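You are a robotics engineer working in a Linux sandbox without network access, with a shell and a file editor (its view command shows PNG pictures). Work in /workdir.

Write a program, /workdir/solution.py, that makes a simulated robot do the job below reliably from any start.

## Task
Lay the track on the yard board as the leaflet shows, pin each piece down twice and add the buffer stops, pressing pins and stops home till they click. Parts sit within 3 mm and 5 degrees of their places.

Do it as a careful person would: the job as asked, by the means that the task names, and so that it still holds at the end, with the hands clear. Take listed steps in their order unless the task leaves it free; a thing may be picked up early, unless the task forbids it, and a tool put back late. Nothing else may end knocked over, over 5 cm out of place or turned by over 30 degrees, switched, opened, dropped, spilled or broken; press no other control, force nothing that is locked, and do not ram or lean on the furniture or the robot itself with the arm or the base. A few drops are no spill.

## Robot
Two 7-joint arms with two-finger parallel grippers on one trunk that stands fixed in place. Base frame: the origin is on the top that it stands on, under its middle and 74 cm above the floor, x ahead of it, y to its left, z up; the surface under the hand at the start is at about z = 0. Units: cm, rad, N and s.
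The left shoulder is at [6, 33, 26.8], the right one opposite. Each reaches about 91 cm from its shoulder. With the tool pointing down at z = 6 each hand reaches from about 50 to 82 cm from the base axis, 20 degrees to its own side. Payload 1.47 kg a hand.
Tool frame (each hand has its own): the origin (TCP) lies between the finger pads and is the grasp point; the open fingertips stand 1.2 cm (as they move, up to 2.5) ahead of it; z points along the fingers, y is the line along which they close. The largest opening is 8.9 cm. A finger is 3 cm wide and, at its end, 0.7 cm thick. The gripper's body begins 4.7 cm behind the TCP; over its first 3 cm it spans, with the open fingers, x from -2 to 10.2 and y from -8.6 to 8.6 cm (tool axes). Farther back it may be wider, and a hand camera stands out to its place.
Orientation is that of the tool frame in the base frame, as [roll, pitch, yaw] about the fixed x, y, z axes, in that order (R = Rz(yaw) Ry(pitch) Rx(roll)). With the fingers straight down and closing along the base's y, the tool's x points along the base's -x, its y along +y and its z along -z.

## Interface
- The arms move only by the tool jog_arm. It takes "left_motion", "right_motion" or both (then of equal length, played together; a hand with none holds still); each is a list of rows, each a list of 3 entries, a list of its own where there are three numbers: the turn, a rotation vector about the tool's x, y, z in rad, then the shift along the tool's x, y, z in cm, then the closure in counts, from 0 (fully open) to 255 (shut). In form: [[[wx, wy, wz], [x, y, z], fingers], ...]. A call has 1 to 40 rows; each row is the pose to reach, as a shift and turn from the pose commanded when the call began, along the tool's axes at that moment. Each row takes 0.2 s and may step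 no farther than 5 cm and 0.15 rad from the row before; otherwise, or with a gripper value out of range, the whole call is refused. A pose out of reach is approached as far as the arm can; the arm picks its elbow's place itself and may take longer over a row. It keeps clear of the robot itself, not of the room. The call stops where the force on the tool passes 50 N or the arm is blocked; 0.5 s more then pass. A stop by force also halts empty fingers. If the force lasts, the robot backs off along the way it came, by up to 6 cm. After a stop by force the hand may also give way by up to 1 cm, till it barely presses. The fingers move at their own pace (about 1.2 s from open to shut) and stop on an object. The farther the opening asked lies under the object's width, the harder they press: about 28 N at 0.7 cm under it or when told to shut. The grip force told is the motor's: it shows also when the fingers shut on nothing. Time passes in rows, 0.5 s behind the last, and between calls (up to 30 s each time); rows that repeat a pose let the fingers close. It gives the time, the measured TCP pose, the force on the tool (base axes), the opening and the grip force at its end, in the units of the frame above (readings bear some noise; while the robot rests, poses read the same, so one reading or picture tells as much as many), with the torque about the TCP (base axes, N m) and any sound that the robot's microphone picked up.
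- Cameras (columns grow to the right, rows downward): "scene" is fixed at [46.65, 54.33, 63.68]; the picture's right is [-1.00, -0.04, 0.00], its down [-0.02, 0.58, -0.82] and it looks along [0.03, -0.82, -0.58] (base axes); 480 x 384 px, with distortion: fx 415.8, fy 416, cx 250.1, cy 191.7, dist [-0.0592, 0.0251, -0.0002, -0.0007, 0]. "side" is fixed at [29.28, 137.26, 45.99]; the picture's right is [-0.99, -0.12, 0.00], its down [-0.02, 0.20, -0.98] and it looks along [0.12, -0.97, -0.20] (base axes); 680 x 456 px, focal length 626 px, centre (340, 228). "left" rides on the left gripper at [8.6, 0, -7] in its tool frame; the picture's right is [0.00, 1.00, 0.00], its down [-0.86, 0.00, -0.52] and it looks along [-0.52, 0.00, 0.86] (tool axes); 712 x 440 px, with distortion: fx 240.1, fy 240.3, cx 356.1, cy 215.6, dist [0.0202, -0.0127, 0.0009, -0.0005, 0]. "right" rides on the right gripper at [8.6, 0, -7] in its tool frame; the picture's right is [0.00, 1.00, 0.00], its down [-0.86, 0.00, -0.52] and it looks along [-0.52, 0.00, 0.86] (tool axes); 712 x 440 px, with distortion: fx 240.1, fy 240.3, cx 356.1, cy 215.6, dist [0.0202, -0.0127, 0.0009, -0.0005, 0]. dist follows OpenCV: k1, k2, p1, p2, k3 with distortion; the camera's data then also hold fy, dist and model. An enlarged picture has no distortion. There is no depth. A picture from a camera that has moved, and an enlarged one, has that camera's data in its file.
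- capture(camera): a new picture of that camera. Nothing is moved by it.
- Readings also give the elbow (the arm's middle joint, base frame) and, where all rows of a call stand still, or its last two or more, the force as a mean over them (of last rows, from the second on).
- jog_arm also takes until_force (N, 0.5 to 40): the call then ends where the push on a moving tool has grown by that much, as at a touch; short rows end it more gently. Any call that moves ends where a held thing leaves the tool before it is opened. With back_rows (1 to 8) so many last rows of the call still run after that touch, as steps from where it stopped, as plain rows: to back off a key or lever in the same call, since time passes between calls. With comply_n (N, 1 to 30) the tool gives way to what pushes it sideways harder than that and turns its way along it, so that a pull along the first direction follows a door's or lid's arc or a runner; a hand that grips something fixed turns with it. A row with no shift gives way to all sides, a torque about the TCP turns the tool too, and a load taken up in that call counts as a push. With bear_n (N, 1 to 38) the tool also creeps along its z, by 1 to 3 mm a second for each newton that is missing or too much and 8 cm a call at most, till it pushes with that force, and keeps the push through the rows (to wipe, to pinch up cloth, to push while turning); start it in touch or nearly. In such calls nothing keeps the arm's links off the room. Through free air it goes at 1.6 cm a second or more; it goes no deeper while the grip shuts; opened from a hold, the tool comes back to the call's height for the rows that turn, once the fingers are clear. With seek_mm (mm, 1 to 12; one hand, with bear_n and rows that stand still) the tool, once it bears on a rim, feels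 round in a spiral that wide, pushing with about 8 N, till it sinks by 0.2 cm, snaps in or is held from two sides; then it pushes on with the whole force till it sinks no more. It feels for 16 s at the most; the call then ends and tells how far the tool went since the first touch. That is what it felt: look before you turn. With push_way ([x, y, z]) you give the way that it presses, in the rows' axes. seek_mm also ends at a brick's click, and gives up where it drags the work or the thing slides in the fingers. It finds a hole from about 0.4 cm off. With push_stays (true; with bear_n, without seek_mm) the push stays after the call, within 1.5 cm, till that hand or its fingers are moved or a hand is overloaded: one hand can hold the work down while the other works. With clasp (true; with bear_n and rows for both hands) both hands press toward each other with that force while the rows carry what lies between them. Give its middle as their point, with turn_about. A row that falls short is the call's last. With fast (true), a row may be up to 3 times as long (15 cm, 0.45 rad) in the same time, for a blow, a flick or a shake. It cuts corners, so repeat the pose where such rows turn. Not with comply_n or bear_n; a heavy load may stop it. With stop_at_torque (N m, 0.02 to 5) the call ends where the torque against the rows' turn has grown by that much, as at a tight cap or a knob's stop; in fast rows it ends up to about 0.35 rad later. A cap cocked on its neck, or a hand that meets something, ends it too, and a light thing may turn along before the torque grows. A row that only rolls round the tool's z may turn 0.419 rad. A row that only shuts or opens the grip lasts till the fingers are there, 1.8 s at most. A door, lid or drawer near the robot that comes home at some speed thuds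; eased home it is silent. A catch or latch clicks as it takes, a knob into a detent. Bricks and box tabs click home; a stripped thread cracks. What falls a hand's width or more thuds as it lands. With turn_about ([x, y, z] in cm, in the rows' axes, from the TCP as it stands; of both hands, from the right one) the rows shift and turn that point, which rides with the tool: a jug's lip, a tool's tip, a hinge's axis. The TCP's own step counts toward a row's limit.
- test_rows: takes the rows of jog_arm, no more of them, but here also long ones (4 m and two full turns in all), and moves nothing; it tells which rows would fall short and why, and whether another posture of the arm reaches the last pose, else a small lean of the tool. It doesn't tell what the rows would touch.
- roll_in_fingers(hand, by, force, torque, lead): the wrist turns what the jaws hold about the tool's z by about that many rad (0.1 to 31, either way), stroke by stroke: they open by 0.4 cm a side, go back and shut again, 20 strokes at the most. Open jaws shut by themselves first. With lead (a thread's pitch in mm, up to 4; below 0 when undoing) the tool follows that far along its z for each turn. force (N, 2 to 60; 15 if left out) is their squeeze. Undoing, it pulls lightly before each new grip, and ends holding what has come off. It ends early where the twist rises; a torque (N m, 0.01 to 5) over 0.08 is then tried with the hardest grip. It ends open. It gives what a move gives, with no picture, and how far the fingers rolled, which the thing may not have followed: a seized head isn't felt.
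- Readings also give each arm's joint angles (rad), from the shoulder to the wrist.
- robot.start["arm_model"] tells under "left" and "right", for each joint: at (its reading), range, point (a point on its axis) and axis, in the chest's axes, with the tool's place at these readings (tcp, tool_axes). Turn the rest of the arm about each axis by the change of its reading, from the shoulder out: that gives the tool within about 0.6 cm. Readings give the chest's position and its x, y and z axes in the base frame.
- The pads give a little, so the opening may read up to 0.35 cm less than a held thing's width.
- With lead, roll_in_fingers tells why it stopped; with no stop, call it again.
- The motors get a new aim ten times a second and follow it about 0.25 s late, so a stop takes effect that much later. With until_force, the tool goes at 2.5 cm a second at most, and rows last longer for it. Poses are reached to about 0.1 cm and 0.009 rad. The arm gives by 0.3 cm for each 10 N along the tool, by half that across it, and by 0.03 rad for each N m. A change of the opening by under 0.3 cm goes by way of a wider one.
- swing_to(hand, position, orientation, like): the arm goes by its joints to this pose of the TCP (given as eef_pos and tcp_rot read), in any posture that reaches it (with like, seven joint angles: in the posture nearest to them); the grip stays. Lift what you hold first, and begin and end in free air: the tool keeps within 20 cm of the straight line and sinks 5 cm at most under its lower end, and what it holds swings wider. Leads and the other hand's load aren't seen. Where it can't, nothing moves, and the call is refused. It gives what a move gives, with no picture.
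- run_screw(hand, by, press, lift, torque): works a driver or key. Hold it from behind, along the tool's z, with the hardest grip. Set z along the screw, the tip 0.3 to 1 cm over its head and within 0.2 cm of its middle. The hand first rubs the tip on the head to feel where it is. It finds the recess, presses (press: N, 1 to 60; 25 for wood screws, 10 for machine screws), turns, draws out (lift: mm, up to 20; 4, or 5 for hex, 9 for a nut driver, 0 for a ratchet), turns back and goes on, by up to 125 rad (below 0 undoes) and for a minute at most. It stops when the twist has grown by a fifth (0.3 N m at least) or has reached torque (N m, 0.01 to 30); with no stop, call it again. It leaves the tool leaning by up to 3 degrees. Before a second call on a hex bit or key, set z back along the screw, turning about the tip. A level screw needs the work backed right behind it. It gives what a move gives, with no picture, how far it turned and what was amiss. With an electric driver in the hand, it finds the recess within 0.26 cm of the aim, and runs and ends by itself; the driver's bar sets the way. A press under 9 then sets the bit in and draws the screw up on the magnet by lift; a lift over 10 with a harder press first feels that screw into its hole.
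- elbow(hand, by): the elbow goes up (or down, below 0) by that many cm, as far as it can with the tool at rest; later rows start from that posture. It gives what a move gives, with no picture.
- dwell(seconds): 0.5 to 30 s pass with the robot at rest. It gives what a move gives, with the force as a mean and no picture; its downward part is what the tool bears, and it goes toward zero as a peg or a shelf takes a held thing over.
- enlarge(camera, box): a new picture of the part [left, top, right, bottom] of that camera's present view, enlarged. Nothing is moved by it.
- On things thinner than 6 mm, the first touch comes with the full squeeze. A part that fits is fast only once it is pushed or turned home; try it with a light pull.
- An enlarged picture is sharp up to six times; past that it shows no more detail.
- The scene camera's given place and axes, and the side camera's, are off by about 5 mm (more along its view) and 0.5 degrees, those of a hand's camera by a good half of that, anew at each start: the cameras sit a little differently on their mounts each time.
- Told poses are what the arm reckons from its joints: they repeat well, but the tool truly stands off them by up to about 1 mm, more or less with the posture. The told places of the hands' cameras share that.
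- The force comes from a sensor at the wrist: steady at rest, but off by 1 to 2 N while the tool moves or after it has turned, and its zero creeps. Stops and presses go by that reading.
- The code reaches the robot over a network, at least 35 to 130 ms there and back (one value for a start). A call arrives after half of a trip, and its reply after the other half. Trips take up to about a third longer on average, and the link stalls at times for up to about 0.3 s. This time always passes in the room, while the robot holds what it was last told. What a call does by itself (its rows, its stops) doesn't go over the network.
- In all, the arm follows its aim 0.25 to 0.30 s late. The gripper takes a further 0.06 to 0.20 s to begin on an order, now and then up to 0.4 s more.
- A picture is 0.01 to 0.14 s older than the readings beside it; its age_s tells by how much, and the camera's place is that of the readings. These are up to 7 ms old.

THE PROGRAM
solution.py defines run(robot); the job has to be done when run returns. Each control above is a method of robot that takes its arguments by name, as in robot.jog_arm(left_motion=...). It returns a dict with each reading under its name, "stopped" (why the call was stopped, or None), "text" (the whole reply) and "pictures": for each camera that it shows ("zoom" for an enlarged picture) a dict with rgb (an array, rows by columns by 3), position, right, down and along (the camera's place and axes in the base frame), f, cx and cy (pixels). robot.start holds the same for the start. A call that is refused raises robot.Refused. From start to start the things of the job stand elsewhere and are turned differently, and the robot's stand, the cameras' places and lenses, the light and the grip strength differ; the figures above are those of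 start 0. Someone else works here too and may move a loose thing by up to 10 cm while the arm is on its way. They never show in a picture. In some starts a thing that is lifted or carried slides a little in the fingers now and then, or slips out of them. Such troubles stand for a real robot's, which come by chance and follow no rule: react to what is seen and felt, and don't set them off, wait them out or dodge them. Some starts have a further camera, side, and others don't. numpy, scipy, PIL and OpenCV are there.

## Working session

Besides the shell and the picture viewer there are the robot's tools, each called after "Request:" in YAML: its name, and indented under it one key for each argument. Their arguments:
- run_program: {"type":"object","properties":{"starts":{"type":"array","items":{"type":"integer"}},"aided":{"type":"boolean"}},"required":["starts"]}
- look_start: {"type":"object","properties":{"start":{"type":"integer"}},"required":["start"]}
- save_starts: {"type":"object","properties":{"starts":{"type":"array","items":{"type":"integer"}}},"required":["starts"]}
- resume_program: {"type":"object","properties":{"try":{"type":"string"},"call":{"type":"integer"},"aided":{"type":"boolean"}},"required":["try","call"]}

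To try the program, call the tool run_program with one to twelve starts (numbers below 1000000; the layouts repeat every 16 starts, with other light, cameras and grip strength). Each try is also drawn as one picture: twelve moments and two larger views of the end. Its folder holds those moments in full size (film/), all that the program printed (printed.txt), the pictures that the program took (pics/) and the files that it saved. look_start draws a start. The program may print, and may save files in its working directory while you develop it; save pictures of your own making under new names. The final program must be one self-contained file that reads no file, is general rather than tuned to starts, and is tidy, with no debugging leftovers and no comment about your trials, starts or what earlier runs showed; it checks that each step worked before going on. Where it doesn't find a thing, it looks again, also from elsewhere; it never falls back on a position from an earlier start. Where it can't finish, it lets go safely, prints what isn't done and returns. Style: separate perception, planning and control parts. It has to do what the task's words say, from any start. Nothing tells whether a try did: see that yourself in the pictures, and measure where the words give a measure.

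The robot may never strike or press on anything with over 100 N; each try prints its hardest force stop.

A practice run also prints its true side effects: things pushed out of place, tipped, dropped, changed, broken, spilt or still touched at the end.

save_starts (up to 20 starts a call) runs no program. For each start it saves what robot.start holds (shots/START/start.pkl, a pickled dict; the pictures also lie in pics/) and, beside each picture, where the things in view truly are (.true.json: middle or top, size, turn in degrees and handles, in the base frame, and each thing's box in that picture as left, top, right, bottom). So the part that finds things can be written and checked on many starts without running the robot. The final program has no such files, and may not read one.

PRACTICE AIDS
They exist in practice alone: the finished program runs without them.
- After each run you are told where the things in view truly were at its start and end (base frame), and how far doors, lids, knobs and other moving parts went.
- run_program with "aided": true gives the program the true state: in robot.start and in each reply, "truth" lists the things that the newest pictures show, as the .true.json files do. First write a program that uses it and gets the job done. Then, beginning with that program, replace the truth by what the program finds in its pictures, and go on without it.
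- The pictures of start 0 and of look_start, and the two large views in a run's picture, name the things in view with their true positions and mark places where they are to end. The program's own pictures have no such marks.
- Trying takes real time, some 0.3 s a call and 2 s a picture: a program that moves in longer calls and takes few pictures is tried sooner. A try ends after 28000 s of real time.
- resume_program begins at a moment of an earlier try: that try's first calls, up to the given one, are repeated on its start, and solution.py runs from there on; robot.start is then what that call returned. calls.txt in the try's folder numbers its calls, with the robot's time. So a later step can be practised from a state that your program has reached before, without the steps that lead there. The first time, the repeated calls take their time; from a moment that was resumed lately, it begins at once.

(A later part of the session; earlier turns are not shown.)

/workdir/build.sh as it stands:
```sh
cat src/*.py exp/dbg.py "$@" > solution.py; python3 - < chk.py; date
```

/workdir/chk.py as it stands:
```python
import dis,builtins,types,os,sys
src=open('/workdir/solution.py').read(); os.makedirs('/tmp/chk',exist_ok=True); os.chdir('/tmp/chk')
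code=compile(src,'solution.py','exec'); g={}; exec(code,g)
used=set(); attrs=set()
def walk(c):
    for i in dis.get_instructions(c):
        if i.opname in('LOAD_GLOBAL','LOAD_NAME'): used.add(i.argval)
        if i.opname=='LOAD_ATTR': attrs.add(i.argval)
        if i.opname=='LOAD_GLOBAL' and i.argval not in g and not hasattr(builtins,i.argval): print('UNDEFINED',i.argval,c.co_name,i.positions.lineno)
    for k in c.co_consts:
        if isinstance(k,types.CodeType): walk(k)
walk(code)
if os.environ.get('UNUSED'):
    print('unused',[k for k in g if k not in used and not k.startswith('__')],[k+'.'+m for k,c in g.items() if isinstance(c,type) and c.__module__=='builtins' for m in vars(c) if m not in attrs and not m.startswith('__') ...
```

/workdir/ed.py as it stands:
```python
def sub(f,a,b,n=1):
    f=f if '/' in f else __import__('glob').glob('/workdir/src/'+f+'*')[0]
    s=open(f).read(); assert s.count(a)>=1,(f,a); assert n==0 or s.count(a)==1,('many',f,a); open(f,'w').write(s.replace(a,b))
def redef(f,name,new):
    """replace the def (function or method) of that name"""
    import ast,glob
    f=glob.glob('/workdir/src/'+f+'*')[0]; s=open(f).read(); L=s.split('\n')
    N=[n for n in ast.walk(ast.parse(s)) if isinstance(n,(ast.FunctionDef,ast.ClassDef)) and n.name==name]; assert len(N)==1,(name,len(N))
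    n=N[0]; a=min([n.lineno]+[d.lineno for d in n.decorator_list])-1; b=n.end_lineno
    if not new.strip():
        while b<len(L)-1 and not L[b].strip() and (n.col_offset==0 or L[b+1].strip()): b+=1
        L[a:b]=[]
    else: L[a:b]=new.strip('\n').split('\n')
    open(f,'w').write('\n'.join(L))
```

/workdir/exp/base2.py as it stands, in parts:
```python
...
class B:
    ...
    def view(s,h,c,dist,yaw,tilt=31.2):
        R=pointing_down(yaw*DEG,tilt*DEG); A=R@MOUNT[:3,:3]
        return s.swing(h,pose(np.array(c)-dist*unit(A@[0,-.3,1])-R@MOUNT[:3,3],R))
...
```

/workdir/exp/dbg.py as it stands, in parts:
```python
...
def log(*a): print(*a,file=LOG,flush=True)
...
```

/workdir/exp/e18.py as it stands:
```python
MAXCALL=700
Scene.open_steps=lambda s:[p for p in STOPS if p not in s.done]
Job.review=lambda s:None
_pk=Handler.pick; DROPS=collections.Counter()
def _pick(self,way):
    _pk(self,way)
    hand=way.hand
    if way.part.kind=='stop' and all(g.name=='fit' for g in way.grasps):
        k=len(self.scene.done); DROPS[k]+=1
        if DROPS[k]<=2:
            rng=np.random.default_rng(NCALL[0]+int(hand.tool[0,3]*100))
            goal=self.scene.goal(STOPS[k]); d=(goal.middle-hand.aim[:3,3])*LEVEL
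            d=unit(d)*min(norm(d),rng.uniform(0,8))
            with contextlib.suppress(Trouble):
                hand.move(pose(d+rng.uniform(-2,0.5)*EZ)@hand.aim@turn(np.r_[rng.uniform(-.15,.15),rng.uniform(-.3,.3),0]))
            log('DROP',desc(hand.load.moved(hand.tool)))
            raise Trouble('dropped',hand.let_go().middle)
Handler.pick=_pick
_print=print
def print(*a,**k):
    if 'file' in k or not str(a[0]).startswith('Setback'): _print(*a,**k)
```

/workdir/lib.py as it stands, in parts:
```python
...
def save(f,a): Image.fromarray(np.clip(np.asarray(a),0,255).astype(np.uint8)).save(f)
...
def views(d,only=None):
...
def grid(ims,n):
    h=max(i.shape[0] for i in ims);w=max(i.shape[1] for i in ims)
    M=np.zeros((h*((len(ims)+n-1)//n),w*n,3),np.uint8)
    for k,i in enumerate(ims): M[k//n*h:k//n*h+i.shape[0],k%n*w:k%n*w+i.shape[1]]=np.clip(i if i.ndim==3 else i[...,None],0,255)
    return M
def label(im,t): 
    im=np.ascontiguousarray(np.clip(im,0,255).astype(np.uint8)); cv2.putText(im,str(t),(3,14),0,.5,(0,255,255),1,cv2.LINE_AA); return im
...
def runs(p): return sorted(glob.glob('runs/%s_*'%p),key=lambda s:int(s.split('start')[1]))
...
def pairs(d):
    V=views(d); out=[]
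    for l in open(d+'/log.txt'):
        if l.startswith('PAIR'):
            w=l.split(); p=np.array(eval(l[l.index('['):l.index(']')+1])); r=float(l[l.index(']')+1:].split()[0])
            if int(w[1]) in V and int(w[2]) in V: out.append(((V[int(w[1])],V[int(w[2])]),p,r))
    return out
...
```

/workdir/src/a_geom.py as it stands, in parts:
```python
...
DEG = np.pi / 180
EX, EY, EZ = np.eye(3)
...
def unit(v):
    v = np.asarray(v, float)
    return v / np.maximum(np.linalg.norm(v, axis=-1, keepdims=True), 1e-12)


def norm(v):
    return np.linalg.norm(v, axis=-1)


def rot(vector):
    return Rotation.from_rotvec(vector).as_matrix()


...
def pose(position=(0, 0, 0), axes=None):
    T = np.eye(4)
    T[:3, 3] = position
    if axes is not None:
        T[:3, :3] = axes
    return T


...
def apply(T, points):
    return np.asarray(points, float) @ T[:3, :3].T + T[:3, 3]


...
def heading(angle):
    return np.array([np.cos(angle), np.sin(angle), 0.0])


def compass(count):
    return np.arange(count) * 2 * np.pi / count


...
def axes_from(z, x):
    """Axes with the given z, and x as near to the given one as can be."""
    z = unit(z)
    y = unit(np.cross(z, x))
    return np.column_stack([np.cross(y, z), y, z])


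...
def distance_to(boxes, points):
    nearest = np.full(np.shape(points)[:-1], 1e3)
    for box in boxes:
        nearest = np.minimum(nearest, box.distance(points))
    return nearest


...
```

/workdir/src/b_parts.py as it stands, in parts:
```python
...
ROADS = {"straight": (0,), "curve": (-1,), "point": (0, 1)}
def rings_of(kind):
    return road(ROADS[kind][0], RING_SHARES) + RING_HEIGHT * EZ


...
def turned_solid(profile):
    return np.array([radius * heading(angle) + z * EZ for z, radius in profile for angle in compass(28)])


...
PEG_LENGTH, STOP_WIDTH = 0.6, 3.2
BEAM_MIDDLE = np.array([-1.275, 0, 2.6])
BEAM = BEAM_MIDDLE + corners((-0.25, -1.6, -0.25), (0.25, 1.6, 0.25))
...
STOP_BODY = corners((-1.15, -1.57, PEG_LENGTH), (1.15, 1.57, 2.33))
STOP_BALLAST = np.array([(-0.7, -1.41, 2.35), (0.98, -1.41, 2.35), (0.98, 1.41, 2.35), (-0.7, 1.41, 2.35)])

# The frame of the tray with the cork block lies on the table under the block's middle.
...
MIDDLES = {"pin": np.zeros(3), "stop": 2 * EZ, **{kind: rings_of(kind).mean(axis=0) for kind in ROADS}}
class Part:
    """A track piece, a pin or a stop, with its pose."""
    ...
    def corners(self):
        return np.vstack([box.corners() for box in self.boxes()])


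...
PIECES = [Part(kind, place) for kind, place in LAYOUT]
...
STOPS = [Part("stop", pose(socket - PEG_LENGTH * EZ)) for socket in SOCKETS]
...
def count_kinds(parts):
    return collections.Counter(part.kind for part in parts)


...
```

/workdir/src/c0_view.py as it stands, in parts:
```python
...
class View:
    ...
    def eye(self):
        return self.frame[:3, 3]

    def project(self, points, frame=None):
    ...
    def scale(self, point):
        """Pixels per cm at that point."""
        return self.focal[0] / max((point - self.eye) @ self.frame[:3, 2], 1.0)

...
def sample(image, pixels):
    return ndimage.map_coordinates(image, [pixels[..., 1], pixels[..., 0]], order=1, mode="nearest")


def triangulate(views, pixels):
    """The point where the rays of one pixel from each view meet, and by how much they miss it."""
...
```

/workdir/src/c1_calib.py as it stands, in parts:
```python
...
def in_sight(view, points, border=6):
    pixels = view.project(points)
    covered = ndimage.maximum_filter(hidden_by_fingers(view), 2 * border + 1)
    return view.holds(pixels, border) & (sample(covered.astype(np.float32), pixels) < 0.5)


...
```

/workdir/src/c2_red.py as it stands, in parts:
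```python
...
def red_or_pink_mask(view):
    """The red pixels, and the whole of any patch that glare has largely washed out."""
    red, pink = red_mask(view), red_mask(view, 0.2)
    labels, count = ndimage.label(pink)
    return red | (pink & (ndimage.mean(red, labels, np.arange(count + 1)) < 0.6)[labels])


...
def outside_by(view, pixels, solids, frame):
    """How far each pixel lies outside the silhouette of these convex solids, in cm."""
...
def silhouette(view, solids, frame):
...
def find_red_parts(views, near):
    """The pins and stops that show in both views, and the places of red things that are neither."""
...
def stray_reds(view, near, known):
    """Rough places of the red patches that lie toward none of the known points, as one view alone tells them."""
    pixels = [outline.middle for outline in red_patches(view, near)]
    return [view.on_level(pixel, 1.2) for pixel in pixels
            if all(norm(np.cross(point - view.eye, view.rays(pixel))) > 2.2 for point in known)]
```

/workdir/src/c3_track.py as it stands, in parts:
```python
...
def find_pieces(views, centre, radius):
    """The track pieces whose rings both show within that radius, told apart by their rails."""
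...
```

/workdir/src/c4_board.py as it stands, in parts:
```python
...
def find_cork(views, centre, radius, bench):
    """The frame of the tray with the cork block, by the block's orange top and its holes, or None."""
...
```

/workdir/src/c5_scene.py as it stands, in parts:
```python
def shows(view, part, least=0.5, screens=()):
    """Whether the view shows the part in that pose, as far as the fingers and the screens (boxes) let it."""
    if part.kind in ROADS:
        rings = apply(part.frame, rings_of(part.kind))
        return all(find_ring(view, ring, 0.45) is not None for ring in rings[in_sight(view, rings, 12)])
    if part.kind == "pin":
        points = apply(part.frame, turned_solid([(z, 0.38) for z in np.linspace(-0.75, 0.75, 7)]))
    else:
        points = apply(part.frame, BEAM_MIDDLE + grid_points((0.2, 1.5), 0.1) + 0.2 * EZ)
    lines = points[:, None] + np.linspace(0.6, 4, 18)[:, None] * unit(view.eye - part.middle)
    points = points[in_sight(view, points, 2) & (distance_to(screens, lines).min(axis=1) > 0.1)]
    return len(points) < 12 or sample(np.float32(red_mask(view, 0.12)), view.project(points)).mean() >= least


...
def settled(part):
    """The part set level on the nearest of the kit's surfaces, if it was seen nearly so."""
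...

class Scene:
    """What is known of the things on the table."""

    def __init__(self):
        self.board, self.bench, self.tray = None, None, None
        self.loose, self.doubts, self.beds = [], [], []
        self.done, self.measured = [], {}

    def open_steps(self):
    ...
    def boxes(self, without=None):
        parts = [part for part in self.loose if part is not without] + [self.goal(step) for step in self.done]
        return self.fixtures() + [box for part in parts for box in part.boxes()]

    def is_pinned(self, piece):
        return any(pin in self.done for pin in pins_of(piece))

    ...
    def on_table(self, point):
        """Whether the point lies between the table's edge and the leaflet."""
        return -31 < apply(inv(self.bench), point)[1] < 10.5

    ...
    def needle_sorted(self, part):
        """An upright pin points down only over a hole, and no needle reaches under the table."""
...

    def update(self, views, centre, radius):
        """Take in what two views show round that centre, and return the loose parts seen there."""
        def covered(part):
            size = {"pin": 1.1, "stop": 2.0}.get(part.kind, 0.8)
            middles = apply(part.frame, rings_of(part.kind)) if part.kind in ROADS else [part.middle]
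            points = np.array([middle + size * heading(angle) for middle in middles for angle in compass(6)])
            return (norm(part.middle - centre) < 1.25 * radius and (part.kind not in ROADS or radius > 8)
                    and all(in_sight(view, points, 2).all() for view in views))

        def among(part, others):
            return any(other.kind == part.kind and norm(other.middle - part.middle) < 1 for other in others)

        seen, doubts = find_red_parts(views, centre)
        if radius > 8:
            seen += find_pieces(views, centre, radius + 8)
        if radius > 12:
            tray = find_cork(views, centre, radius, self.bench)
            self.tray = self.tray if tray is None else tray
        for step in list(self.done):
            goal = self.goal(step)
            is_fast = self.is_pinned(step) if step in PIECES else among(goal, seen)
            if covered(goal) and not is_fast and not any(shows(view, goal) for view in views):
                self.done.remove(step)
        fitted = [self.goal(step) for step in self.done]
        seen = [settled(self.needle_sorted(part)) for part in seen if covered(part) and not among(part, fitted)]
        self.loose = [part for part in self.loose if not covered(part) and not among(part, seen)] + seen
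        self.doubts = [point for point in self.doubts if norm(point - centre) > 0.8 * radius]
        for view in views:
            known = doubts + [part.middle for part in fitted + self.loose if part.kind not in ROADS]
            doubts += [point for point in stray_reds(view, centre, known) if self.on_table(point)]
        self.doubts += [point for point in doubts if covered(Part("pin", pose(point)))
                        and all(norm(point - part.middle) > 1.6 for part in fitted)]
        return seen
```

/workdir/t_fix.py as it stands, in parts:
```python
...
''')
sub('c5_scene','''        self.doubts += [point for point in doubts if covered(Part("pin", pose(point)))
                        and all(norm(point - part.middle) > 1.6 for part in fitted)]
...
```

```bash
cd /workdir && cat > sp.py <<'EOF'
from lib import *
def stop_pairs(run):
    out=[]
    for d in runs(run):
        V=views(d); last=None
        for l in open(d+'/log.txt'):
            if l.startswith('> inspect'): last='stop' in l
            if l.startswith('PAIR') and last:
                last=False; w=l.split(); p=np.array(eval(l[l.index('['):l.index(']')+1]))
                if int(w[1]) in V and int(w[2]) in V: out.append((d.split('start')[1]+':'+w[1],(V[int(w[1])],V[int(w[2])]),p))
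    return out
def cut(v,p,r=3.2,size=140,F=None):
    c=v.project(p); s=size/(2*r*v.scale(p)); A=np.array([[s,0,size/2-s*c[0]],[0,s,size/2-s*c[1]]])
    im=np.ascontiguousarray((255*(np.clip(cv2.warpAffine(cv2.GaussianBlur(v.rgb,(0,0),max(.3,.4/s)),A,(size,size)),0,255)/255)**.7).astype(np.uint8))
    if F is not None:
        f=lambda q:np.round((v.project(apply(F,q))*s+A[:,2])*16).astype(np.int32)
        for so,col in ((STOP_BODY,(0,255,0)),(BEAM,(0,255,255)),(corners((-.5,-.7,0),(.5,.7,.6)),(255,255,0))): cv2.polylines(im,[cv2.convexHull(f(so))],True,col,1,cv2.LINE_AA,4)
    return im
EOF
python3 - <<'EOF'
from sp import *
P=stop_pairs('052'); print(len(P))
save('v/a.png',grid([label(cut(vs[0],p),n) for n,vs,p in P],12))
EOF
```

```text
79
```

View /workdir/v/a.png

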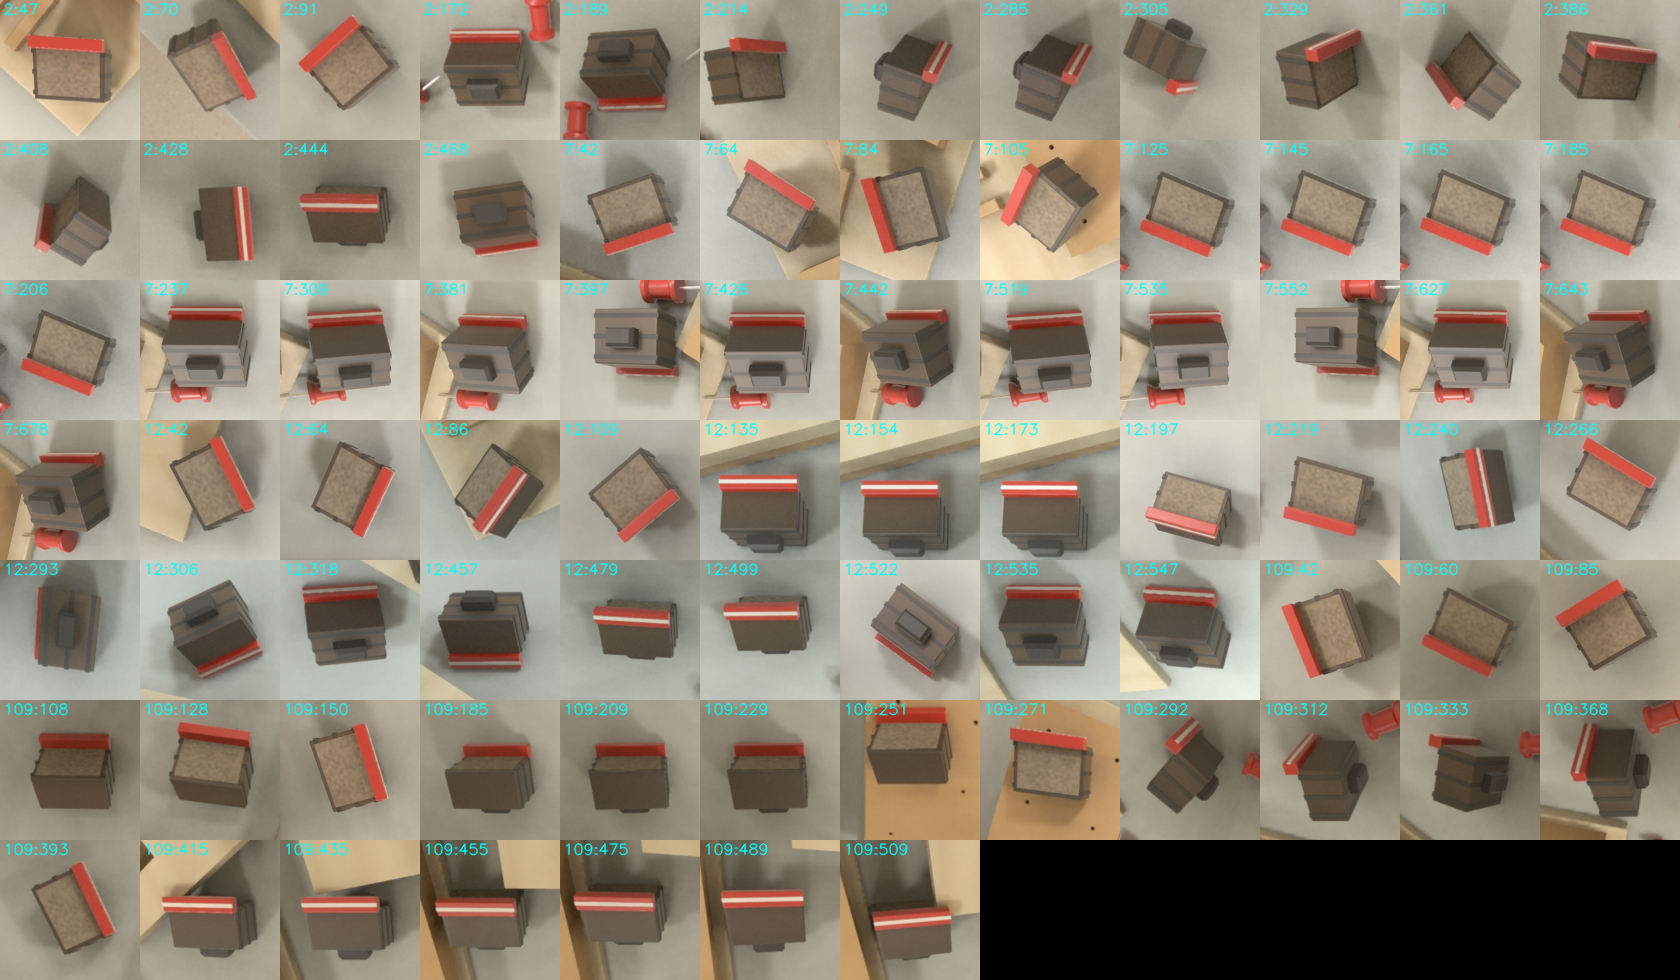

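```bash
cd /workdir && cat > exp/fs.py <<'EOF'
DARK, GRAVEL, RED = range(3)
STOP_SOLIDS = [STOP_BODY[[0, -1]], np.array([(-0.35, -0.65, 0), (0.35, 0.65, PEG_LENGTH)]), BEAM[[0, -1]]]


@functools.lru_cache
def stop_surface():
    """Points on a stop's faces, their outward normals scaled by the area that each stands for, and their colours."""
    points, normals, colours = [], [], []
    for (low, high), colour in zip(STOP_SOLIDS, (DARK, DARK, RED)):
        counts = np.ceil((high - low) / 0.4).astype(int)
        cell = (high - low) / counts
        for axis, side in itertools.product(range(3), (-1, 1)):
            normal = side * np.eye(3)[axis]
            for index in np.ndindex(*np.where(normal, 1, counts)):
                point = np.where(normal, (high if side > 0 else low) + 0.01 * normal, low + cell * np.add(index, 0.5))
                is_gravel = colour == DARK and point[2] > STOP_BODY[-1, 2]
                points.append(point)
                normals.append(normal * cell.prod() / cell[axis])
                colours.append(GRAVEL if is_gravel else colour)
    return np.float32(points), np.float32(normals), np.array(colours)


def stop_evidence(view, near):
    """For each of a stop's colours, a picture that is above zero where that colour shows."""
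    around = near + 3.5 * np.array([heading(angle) for angle in compass(40)])
    shade = ndimage.gaussian_filter(view.gray, 1) / np.percentile(sample(view.gray, view.project(around)) + 1, 60)
    stripe = np.ones((2 * int(0.12 * view.scale(near)) + 3,) * 2, np.uint8)
    red = cv2.morphologyEx(red_or_pink_mask(view).astype(np.uint8), cv2.MORPH_CLOSE, stripe) > 0
    dark, gravel = np.clip((0.6 - shade) / 0.12, -1, 1), 0.6 * np.clip((0.85 - shade) / 0.12, -1, 1)
    layers = np.where(red, -1, dark), np.where(red, -1, gravel), np.where(red, 3, -3)
    return np.array([ndimage.gaussian_filter(np.float32(layer), 0.08 * view.scale(near)) for layer in layers])


def stop_scores(view, evidence, frames):
    """For each pose, the area (cm2) over which a stop's colours show where they should, less that where they do not."""
    points, normals, colours = stop_surface()
    axes, places = np.float32(frames[:, :3, :3]), np.float32(frames[:, :3, 3])
    eyes = np.einsum("ni,nij->nj", np.float32(view.eye) - places, axes)
    ways = np.float32(unit(eyes - MIDDLES["stop"]))
    areas = np.maximum(ways @ normals.T, 0)
    for solid in STOP_SOLIDS:
        enter, leave = 0, np.inf
        for k in range(3):
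            a, b = (np.outer(1 / (ways[:, k] + 1e-9), np.float32(bound[k]) - points[:, k]) for bound in solid)
            enter, leave = np.maximum(enter, np.minimum(a, b)), np.minimum(leave, np.maximum(a, b))
        areas *= enter > leave
    frame, point = np.nonzero(areas)
    pixels = view.project(np.einsum("nij,nj->ni", axes[frame], points[point]) + places[frame])
    columns, rows = np.clip(np.round(pixels), 0, (view.width - 1, view.height - 1)).astype(int).T
    return np.bincount(frame, areas[frame, point] * evidence[colours[point], rows, columns], len(frames)), areas @ np.array([1, .6, 3])[colours]


def find_fallen_stop(views, point):
    def scores(frames):
        sunk = -(frames[:, 2, :3] @ np.vstack([STOP_BODY, BEAM]).T + frames[:, 2, 3:]).min(axis=1)
        return sum(stop_scores(view, evidence, frames)[0] for view, evidence in zip(views, evidences)) - 10 * np.maximum(sunk - 0.2, 0)

    def poses(shifts, turns, pivot):
        frames = np.tile(np.eye(4), (len(turns), 1, 1))
        frames[:, :3, :3] = turns
        frames[:, :3, 3] = shifts - turns @ pivot
        return frames

    evidences, random = [stop_evidence(view, point) for view in views], np.random.default_rng(0)
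    frames = poses(point, Rotation.random(1200, random_state=0).as_matrix(), BEAM_MIDDLE)
    for keep, spread in zip((60, 40, 30, 20, 12, 8, 6, 4, 3, 2), np.geomspace(0.4, 0.04, 10)):
        frames = frames[np.argsort(-scores(frames))[:keep]]
        steps = spread * random.normal(size=(2, 600 // keep, 3))
        steps[:, 0] = 0
        tries = frames[:, None] @ poses(MIDDLES["stop"] + steps[0], rot(0.5 * steps[1]), MIDDLES["stop"])
        frames = tries[np.arange(keep), scores(tries.reshape(-1, 4, 4)).reshape(keep, -1).argmax(axis=1)]
    best = frames[[scores(frames).argmax()]]
    s = np.array([stop_scores(view, evidence, best) for view, evidence in zip(views, evidences)]).sum(axis=0)
    return best[0], s[0, 0] / s[1, 0]
EOF
python3 - <<'EOF'
from sp import *
exec(open('exp/fs.py').read())
P=stop_pairs('052'); ims=[]; t0=time.time()
skip='2:47 2:91 7:42 7:64 7:145 7:165 7:185 7:206 7:309 7:426 7:519 7:535 7:627 7:678 12:42 12:64 12:109 12:154 12:173 12:219 12:266 109:42 109:60 109:85 109:150 109:209 109:229 109:393 2:285 109:435 12:499'.split()
def seed(vs,p):
    px=[]
    for v in vs:
        m=red_or_pink_mask(v); lab,n=ndimage.label(ndimage.binary_closing(m,iterations=5)); c=np.array(ndimage.center_of_mass(m,lab,range(1,n+1)))[:,::-1]
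        px.append(c[np.nanargmin(norm(c-v.project(p)))])
    return triangulate(vs,px)[0]
for n,vs,p in P:
    if n in skip: continue
    try: q=seed(vs,p)
    except Exception: continue
    F,m=find_fallen_stop(vs,q)
    ims.append(label(cut(vs[0],p,F=F),'%s %.2f'%(n,m)))
print((time.time()-t0)/len(ims))
save('v/a.png',grid(ims,12))
EOF
```

```text
0.9374837378660837
```

View /workdir/v/a.png

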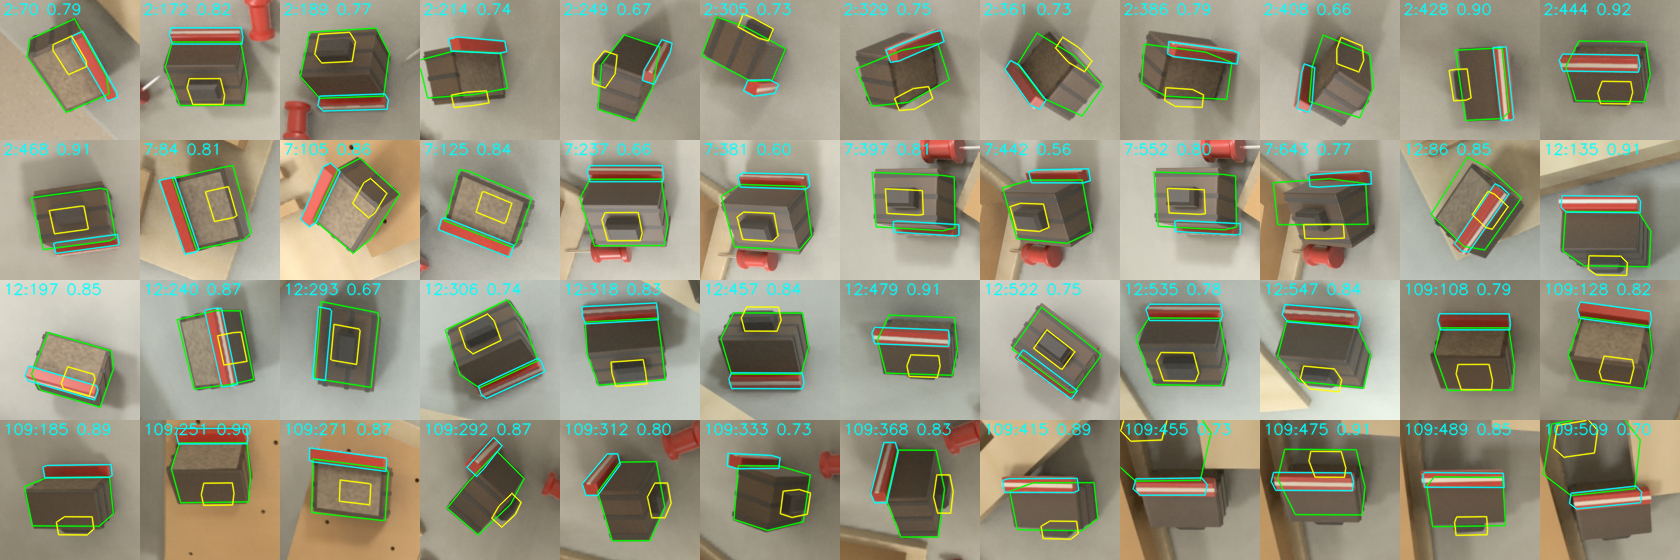

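```bash
cd /workdir && cat > exp/fs.py <<'EOF'
DARK, GRAVEL, RED, EDGE = range(4)
EVIDENCE_WEIGHTS = np.float32([1, 1, 3, 1])
STOP_PEG = corners((-0.35, -0.65, 0), (0.35, 0.65, PEG_LENGTH))
# The directions, in a stop's frame, that point down when it rests on a level surface.
STOP_RESTS = np.array([rot(roll * DEG * EY) @ -EZ for roll in (0, 36, -36, 80, -90, -167)] + [EY, -EY])


@functools.lru_cache
def stop_surface():
    """Points on a stop's faces and its body's edges: places, the normals on both sides, areas, and what shows there."""
    rows = []
    for solid, look in ((STOP_BODY, DARK), (STOP_PEG, DARK), (BEAM, RED)):
        size = solid[-1] - solid[0]
        counts = np.ceil(size / 0.4).astype(int)
        for outward in map(np.array, itertools.product((-1, 0, 1), repeat=3)):
            normals = np.diag(outward)[outward != 0]
            if len(normals) == 1 or (len(normals) == 2 and solid is STOP_BODY):
                shown = EDGE if len(normals) == 2 else GRAVEL if solid is STOP_BODY and outward[2] > 0 else look
                area = (size / counts)[outward == 0].prod() * (0.8 if shown == EDGE else 1)
                for index in np.ndindex(*np.where(outward, 1, counts)):
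                    share = np.where(outward, 0.5 + 0.51 * outward, np.add(index, 0.5) / counts)
                    rows.append((solid[0] + share * size, normals[[0, -1]], area, shown))
    return tuple(map(np.array, zip(*rows)))


def stop_evidence(view, near):
    """For each thing that shows on a stop, a picture that runs from -1 where it is not to 1 where it is."""
    scale, around = view.scale(near), near + 3.5 * np.array([heading(angle) for angle in compass(40)])
    shade = ndimage.gaussian_filter(view.gray, 1) / np.percentile(sample(view.gray, view.project(around)) + 1, 60)
    stripe = np.ones((2 * int(0.12 * scale) + 3,) * 2, np.uint8)
    red = cv2.morphologyEx(red_or_pink_mask(view).astype(np.uint8), cv2.MORPH_CLOSE, stripe) > 0
    steps = ndimage.maximum_filter(ndimage.morphological_gradient(np.log(shade + 0.1), 3), 3)
    layers = [np.where(red, -1, (limit - shade) / 0.12) for limit in (0.62, 0.85)] + [2 * red - 1, steps / 0.12 - 1]
    return np.array([ndimage.gaussian_filter(np.float32(layer).clip(-1, 1), 0.08 * scale) for layer in layers])


def stop_scores(view, evidence, frames):
    """For each pose of a stop: how much the evidence speaks for it, and how much it could at most."""
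    points, normals, areas, shown = stop_surface()
    axes, places = frames[:, :3, :3], frames[:, :3, 3]
    ways = unit(np.einsum("ni,nij->nj", view.eye - places, axes) - MIDDLES["stop"])
    first, second = ways @ normals[:, 0].T, ways @ normals[:, 1].T
    shares = np.where(shown == EDGE, np.hypot(first, second) * (first * second < 0), np.maximum(first, 0))
    frame, point = np.nonzero(shares)
    for solid in (STOP_BODY, BEAM):
        low, high = ((bound - points[point]) / (ways[frame] + 1e-9) for bound in solid[[0, -1]])
        free = np.minimum(low, high).max(axis=1).clip(0) > np.maximum(low, high).min(axis=1)
        frame, point = frame[free], point[free]
    pixels = view.project(np.einsum("nij,nj->ni", axes[frame], points[point]) + places[frame])
    columns, rows = np.clip(np.round(pixels), 0, (view.width - 1, view.height - 1)).astype(int).T
    weights = shares[frame, point] * (areas * EVIDENCE_WEIGHTS[shown])[point]
    return np.array([np.bincount(frame, weights * value, len(frames))
                     for value in (evidence[shown[point], rows, columns], 1)])


def find_fallen_stop(views, point):
    """The likeliest pose of a stop that lies anyhow with its beam at that point, and how well it fits, up to 1."""
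    def seen(frames):
        return sum(stop_scores(view, evidence, frames) for view, evidence in zip(views, evidences))

    def scores(frames):
        lowest = (frames[:, 2, :3] @ np.vstack([STOP_BODY, STOP_PEG, BEAM]).T + frames[:, 2, 3:]).min(axis=1)
        off_rest = np.arccos((-frames[:, 2, :3] @ STOP_RESTS.T).max(axis=1).clip(-1, 1))
        return seen(frames)[0] + 10 * np.minimum(lowest + 0.2, 0) - 8 * off_rest

    def poses(places, axes, pivot):
        return np.array([pose(place - one @ pivot, one) for place, one in zip(places, axes)])

    evidences, random = [stop_evidence(view, point) for view in views], np.random.default_rng(0)
    resting = [rot(yaw * EZ) @ axes_from(-down, EX + EY).T for down in STOP_RESTS for yaw in compass(30)] * 8
    frames = poses(point + random.normal(0, 0.3, (len(resting), 3)), resting, BEAM_MIDDLE)
    for keep, spread in zip((60, 40, 30, 20, 12, 8, 6, 4, 3, 1), np.geomspace(0.3, 0.04, 10)):
        frames = frames[np.argsort(-scores(frames))[:keep]]
        shifts, turns = random.normal(0, spread, (2, 800 // keep, 3)) * (np.arange(800 // keep) > 0)[:, None]
        tries = frames[:, None] @ poses(MIDDLES["stop"] + shifts, rot(0.4 * turns), MIDDLES["stop"])
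        frames = tries[np.arange(keep), scores(tries.reshape(-1, 4, 4)).reshape(keep, -1).argmax(axis=1)]
    return Part("stop", frames[0]), np.divide(*seen(frames))[0]
EOF
cat > t_fs.py <<'EOF'
from sp import *
if 'find_fallen_stop' not in globals(): exec(open('exp/fs.py').read())
P=stop_pairs('052'); ims=[]; t0=time.time()
def seed(vs,p):
    px=[]
    for v in vs:
        m=red_or_pink_mask(v); lab,n=ndimage.label(ndimage.binary_closing(m,iterations=5)); c=np.array(ndimage.center_of_mass(m,lab,range(1,n+1)))[:,::-1]
        px.append(c[np.nanargmin(norm(c-v.project(p)))])
    return triangulate(vs,px)[0]
show='2:172 2:214 2:249 2:329 2:361 2:386 2:408 2:468 7:237 7:397 7:442 7:643 7:678 12:293 12:479 12:522 109:185 109:333 109:415 109:435 109:455 109:475 109:489 109:509'.split()
ms=[]
for n,vs,p in P:
    try: q=seed(vs,p)
    except Exception: continue
    S,m=find_fallen_stop(vs,q); F=S.frame; d=-F[2,:3]@STOP_RESTS.T; ms.append(m)
    if n in show: ims.append(label(cut(vs[0],p,F=F),'%.2f r%d %.0f %.1f'%(m,d.argmax(),np.arccos(min(d.max(),1))/DEG,apply(F,np.vstack([STOP_BODY,STOP_PEG,BEAM]))[:,2].min())))
print((time.time()-t0)/len(ms),np.percentile(ms,[0,5,25,50,100]))
save('v/a.png',grid(ims,12))
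EOF
python3 t_fs.py
```

```text
2.7602655827244624 [0.438 0.479 0.582 0.655 0.768]
```

View /workdir/v/a.png

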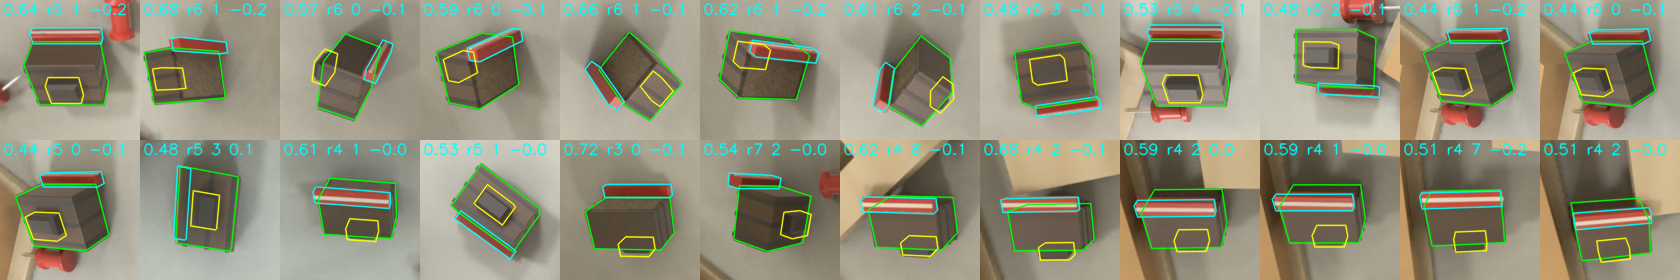

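```bash
cd /workdir && python3 - <<'EOF'
from ed import *
s=open('exp/fs.py').read()
a=s.index('STOP_PEG'); b=s.index('\n\n@functools')
consts=s[a:b]
open('src/c2_stop.py','w').write(s[:a]+s[b:]+'\n\n')
sub('b_parts','''(-0.7, 1.41, 2.35)])
''','''(-0.7, 1.41, 2.35)])
'''+consts)
redef('c5_scene','update','''
    def update(self, views, centre, radius):
        """Take in what two views show round that centre, and return the loose parts seen there."""
        def covered(part):
            size = {"pin": 1.1, "stop": 2.0}.get(part.kind, 0.8)
            middles = apply(part.frame, rings_of(part.kind)) if part.kind in ROADS else [part.middle]
            points = np.array([middle + size * heading(angle) for middle in middles for angle in compass(6)])
            return (norm(part.middle - centre) < 1.25 * radius and (part.kind not in ROADS or radius > 8)
                    and all(in_sight(view, points, 2).all() for view in views))

        seen, doubts = find_red_parts(views, centre)
        if radius > 8:
            seen += find_pieces(views, centre, radius + 8)
        if radius > 12:
            tray = find_cork(views, centre, radius, self.bench)
            self.tray = self.tray if tray is None else tray
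        for step in list(self.done):
            goal = self.goal(step)
            is_fast = self.is_pinned(step) if step in PIECES else among(goal, seen)
            if covered(goal) and not is_fast and not any(shows(view, goal) for view in views):
                self.done.remove(step)
        fitted = [self.goal(step) for step in self.done]
        unseen = [part for part in self.loose if not covered(part)]
        for view in views:
            known = doubts + [part.middle for part in fitted + unseen + seen if part.kind not in ROADS]
            doubts += [point for point in stray_reds(view, centre, known) if self.on_table(point)]
        doubts = [point for point in doubts if covered(Part("pin", pose(point)))
                  and all(norm(point - part.middle) > 1.6 for part in fitted)]
        seen = [part for part in seen if covered(part) and not among(part, fitted)]
        if radius < 8 or count_kinds(fitted + unseen + seen)["stop"] < len(STOPS) or any(map(is_fallen, seen)):
            seen, doubts = with_fallen_stops(views, seen, doubts)
        seen = [settled(self.needle_sorted(part)) for part in seen if not among(part, fitted)]
        self.loose = [part for part in unseen if not among(part, seen)] + seen
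        self.doubts = [point for point in self.doubts if norm(point - centre) > 0.8 * radius] + doubts
        return seen
''')
sub('c5_scene','''class Scene:''','''def among(part, others):
    return any(other.kind == part.kind and norm(other.middle - part.middle) < 1 for other in others)


class Scene:''')
open('src/c2_stop.py','a').write('''def is_fallen(part):
    return part.kind == "stop" and part.frame[2, 2] < np.cos(9 * DEG)


def with_fallen_stops(views, parts, doubts):
    """The parts and the unclear places, once whatever may be a fallen stop has been matched by its whole shape."""
    points = [apply(part.frame, BEAM_MIDDLE) for part in parts if is_fallen(part)] + doubts
    parts, doubts = [part for part in parts if not is_fallen(part)], []
    for point in points:
        if all(part.kind != "stop" or distance_to(part.boxes(), point) > 0.7 for part in parts):
            stop, fit = find_fallen_stop(views, point) if len(doubts) < 3 else (None, 0)
            if fit > 0.38:
                parts = [part for part in parts if part.kind in ROADS or distance_to(stop.boxes(), part.middle) > 0.3]
                parts.append(stop)
            else:
                doubts.append(point)
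    return parts, doubts


''')
sub('c5_scene','''    if part.kind == "pin":
        points = apply(part.frame, turned_solid(''','''    if is_fallen(part):
        score, most = stop_scores(view, stop_evidence(view, part.middle), part.frame[None])[:, 0]
        return score > 0.4 * least * most
    if part.kind == "pin":
        points = apply(part.frame, turned_solid(''')
EOF
sed -i 's/^DARK, GRAVEL/# What may show on a stop, and how much each counts.\nDARK, GRAVEL/' src/c2_stop.py
UNUSED=1 sh build.sh exp/e18.py; cat > t_fs2.py <<'EOF'
from sp import *
P=stop_pairs('052')
for n,vs,p in P:
    a,b=find_red_parts(vs,p)
    for v in vs: b+=stray_reds(v,p,b+[x.middle for x in a])
    a=[x for x in a if norm(x.middle-p)<4]; b=[x for x in b if norm(x-p)<4]
    c,d=with_fallen_stops(vs,a,b)
    f=lambda L:''.join('p' if x.kind=='pin' else 'S%d'%(-x.frame[2,:3]@STOP_RESTS.T).argmax() for x in L)
    if f(c).count('S')!=1 or d or 'p' in f(a) or ('S0' in f(a))!=('S0' in f(c)): print(n,f(a),len(b),'->',f(c),len(d),end=' | ',flush=True)
EOF
cat > t_fs3.py <<'EOF'
from sp import *
ms=[]
for d in runs('049')[:3]:
    P=pairs(d)
    for vs,p,r in [P[1],P[-1],[x for x in P if x[2]==6][-1]]:
        for x in [x for x in find_red_parts(vs,p)[0] if x.kind=='pin'][:3]:
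            S,m=find_fallen_stop(vs,x.middle); ms.append('%d:%.1f:%.2f'%(r,x.middle[2],m))
print(*ms)
EOF
(python3 t_fs3.py > /tmp/o3 2>&1 &) ; python3 t_fs2.py; echo; cat /tmp/o3
```

```text
unused [] []
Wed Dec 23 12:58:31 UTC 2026
2:172 pS5 0 -> pS5 0 | bash: 12661 Killed                     python3 t_fs2.py
```

```bash
cd /workdir && sleep 60; cat /tmp/o3; pgrep -f t_fs3; free -g | head -2; python3 t_fs2.py
```

```text
12660
               total        used        free      shared  buff/cache   available
Mem:               3           1           1           0           0           1
2:172 pS5 0 -> pS5 0 | 2:189 p 1 -> pS5 0 | 7:381 S3p 0 -> pS5 0 | 7:397 S5p 0 -> pS5 0 | 7:442 pS3 0 -> pS5 0 | 7:535 p 1 -> pS5 0 | 7:552 pS1 0 -> pS5 0 | 7:627  2 -> S5 1 | 7:643 pS3 0 -> pS5 0 | 7:678 p 1 -> pS5 0 | 109:292 p 1 -> pS7 0 | 109:312 p 1 -> pS7 0 | 109:333 p 1 -> pS7 0 | 109:368 pS7 0 -> pS7 0 | 
```

```bash
cd /workdir && cat /tmp/o3; ./sl 052_7 | head -14;  ./sl 052_12 | sed -n '8,16p'
```

```text
20:1.0:0.05 20:1.0:0.08 11:3.9:0.69 11:3.8:0.79 11:3.9:0.53 6:3.9:0.70 20:0.9:0.08 20:0.6:-0.37 20:0.6:0.11 11:4.0:0.65 11:3.9:0.70 11:3.9:0.78 6:3.9:0.62 20:0.8:-0.36 20:0.5:-0.15 20:1.2:0.39 11:3.9:0.69 11:3.9:0.78 11:3.9:0.70 6:3.9:0.73 6:4.0:0.56
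44:  (1.3 stop(39.23,-6.99,2.00|130,0) left [('fit', 4.6, 0.0)])
51: DROP stop(37.70,-5.68,8.17|130,12)
52: !! 52 attempt dropped
66:  (0.5 stop(39.66,-21.04,2.60|35,0) left [('fit', 4.6, 0.0)])
71: !! 71 pick the fingers do not get down round the stop
86:  (10.6 stop(39.66,-21.02,2.60|35,0) left [('fit', 4.6, 3.0)])
93: DROP stop(37.12,-16.68,8.70|38,-5)
94: !! 94 attempt dropped
107:  (8.3 stop(37.60,-17.57,4.37|26,0) right [('move', 4.6, 8.0)])
127:  (1.2 stop(47.99,-12.00,2.00|45,0) left [('fit', 4.6, 0.0)])
132: !! 132 pick the fingers do not get down round the stop
147:  (7.2 stop(47.98,-11.99,2.00|45,0) left [('fit', 4.6, 0.0)])
152: !! 152 pick the fingers do not get down round the stop
167:  (13.2 stop(47.98,-12.02,2.00|45,0) left [('fit', 4.6, 0.0)])
111:  (1.0 stop(49.95,-10.88,2.00|-75,0) left [('fit', 4.6, 0.0)])
122: > push_in left 0.25
137:  (7.5 stop(30.50,-3.13,1.37|164,-44) left [('move', 4.6, 7.3)])
142: !! 142 pick the stop has been moved
156:  (13.6 stop(30.59,-3.16,1.51|165,-45) left [('move', 4.6, 7.3)])
161: !! 161 pick the stop has been moved
175:  (19.5 stop(30.54,-3.13,1.37|164,-45) left [('move', 4.6, 7.3)])
199:  (6.7 stop(45.15,-21.34,1.82|-105,-29) left [('move', 4.6, 6.5)])
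221:  (1.3 stop(39.94,-6.97,2.00|-105,0) left [('fit', 4.6, 0.0)])
```

```bash
cd /workdir && W=200 ./lg 052_7 127 132 | grep -v PAIR; W=170 ./lg 052_7 69 71;  W=170 ./lg 052_7 150 152; ./sl 052_7 | sed -n '15,20p'; python3 - <<'EOF'
from lib import *
V=views('runs/052_start7',range(60,215))
ns=[n for n in V if n in (69,70,130,131,150,151,170,171,190,191)]
save('v/a.png',grid([label(cv2.resize(V[n].rgb,None,fx=.5,fy=.5,interpolation=cv2.INTER_AREA),n) for n in ns],5))
EOF
```

```text
# 127 pic l
> pick  Way(1.2 stop(47.99,-12.00,2.00|45,0) left [('fit', 4.6, 0.0)])
# 128 swi l t253 [ 47.96 -11.99   8.58] F [ 0.3  0.  -0.5] w 4.41   
# 129 jog l t255 [ 48.   -12.04   5.57] F [-0.1 -0.2  0. ] w 4.56 uf  
# 130 pic l
# 131 jog l t258 [ 47.96 -11.97   3.96] F [0.1 0.3 0.8] w 4.56 uf stopped in row 11 (left hand): the force on the tool changed by as much as was asked; the commanded pose now lies on the row's line, a
# 132 jog l t259 [ 47.98 -12.01   4.06] F [0.1 0.1 0.1] w 4.6   
!! 132 pick the fingers do not get down round the stop
> recover  [ 47.99 -12.     2.  ]
# 69 pic l
# 70 jog l t145 [ 39.64 -21.08   4.69] F [-0.1  0.3  0.9] w 4.56 uf stopped in row 10 (left hand): the force on the tool changed by as much as was asked; the commanded po
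# 71 jog l t146 [ 39.64 -21.07   4.69] F [0.1 0.1 0.5] w 4.56   
!! 71 pick the fingers do not get down round the stop
> recover  [ 39.66 -21.04   2.6 ]
# 150 pic l
# 151 jog l t297 [ 47.96 -12.01   3.96] F [0.2 0.4 0.8] w 4.56 uf stopped in row 10 (left hand): the force on the tool changed by as much as was asked; the commanded pose
# 152 jog l t298 [ 47.95 -11.98   4.04] F [ 0.1  0.2 -0.1] w 4.6   
!! 152 pick the fingers do not get down round the stop
> recover  [ 47.98 -11.99   2.  ]
172: !! 172 pick the fingers do not get down round the stop
187:  (19.2 stop(47.99,-12.03,2.00|45,0) left [('fit', 4.6, 0.0)])
192: !! 192 pick the fingers do not get down round the stop
208:  (25.2 stop(47.98,-12.03,2.00|45,0) left [('fit', 4.6, 0.0)])
220: > push_in left 0.25
239: !! 239 inspect the stop is not where it was
```

View /workdir/v/a.png

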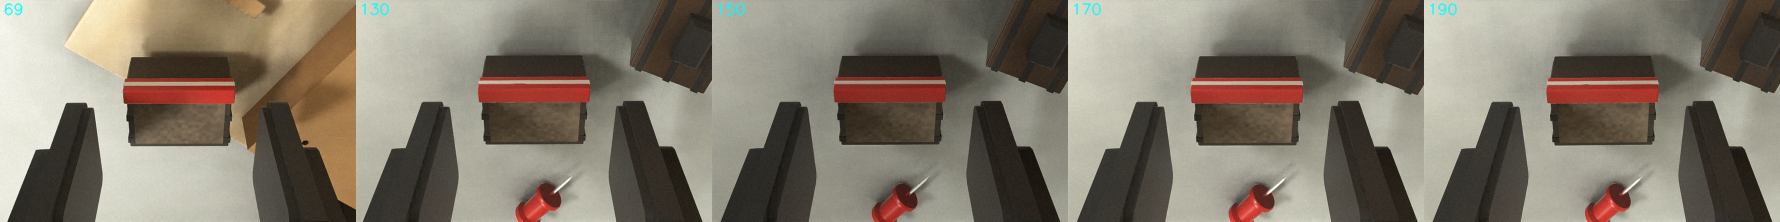

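```bash
cd /workdir && cat > t_fs4.py <<'EOF'
from sp import *
import gc
def feats(vs,S,q):
    sh=[];sc=[];tot=np.zeros(2)
    for v in vs:
        ev=stop_evidence(v,q); red=ev[RED]>0
        beam=silhouette(v,[BEAM],S.frame); lab=ndimage.label(red)[0]; patch=np.isin(lab,lab[beam&red])&red
        px=np.argwhere(patch)[:,::-1]
        if len(px): o=outside_by(v,px,[BEAM],S.frame); tot+=((o<0.1).sum(),len(o))
        sh.append(2*ndimage.distance_transform_edt(patch).max()/v.scale(q))
    return tot[0]/max(tot[1],1),min(sh),max(sh)
def seed(vs,p):
    px=[]
    for v in vs:
        m=red_or_pink_mask(v); lab,n=ndimage.label(ndimage.binary_closing(m,iterations=5)); c=np.array(ndimage.center_of_mass(m,lab,range(1,n+1)))[:,::-1]
        px.append(c[np.nanargmin(norm(c-v.project(p)))])
    return triangulate(vs,px)[0]
R=[]
for n,vs,p in stop_pairs('052')[::2]:
    try: q=seed(vs,p)
    except Exception: continue
    S,m=find_fallen_stop(vs,q); R.append((m,*feats(vs,S,q)))
print(np.percentile(R,[0,5,50,95,100],axis=0).T); R=[]; del vs; gc.collect()
for d in runs('049')[:4]:
    L=[l for l in open(d+'/log.txt') if l.startswith('PAIR')]
    for l in [L[-1],[l for l in L if '] 6 ' in l][-1]]:
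        w=l.split(); p=np.array(eval(l[l.index('['):l.index(']')+1])); V=views(d,(int(w[1]),int(w[2]))); vs=list(V.values())
        if len(vs)<2: continue
        for x in [x for x in find_red_parts(vs,p)[0] if x.kind=='pin'][:3]:
            S,m=find_fallen_stop(vs,x.middle); R.append((m,*feats(vs,S,x.middle)))
print(np.percentile(R,[0,5,50,95,100],axis=0).T)
EOF
python3 t_fs4.py
```

```text
[[0.438 0.48  0.651 0.732 0.768]
 [0.992 0.993 1.    1.    1.   ]
 [0.18  0.345 0.591 0.818 0.832]
 [0.359 0.384 0.667 0.821 0.833]]
[[0.529 0.556 0.7   0.787 0.79 ]
 [0.161 0.209 0.542 0.726 0.729]
 [0.762 1.167 1.289 1.317 1.329]
 [0.9   1.211 1.326 1.377 1.402]]
```

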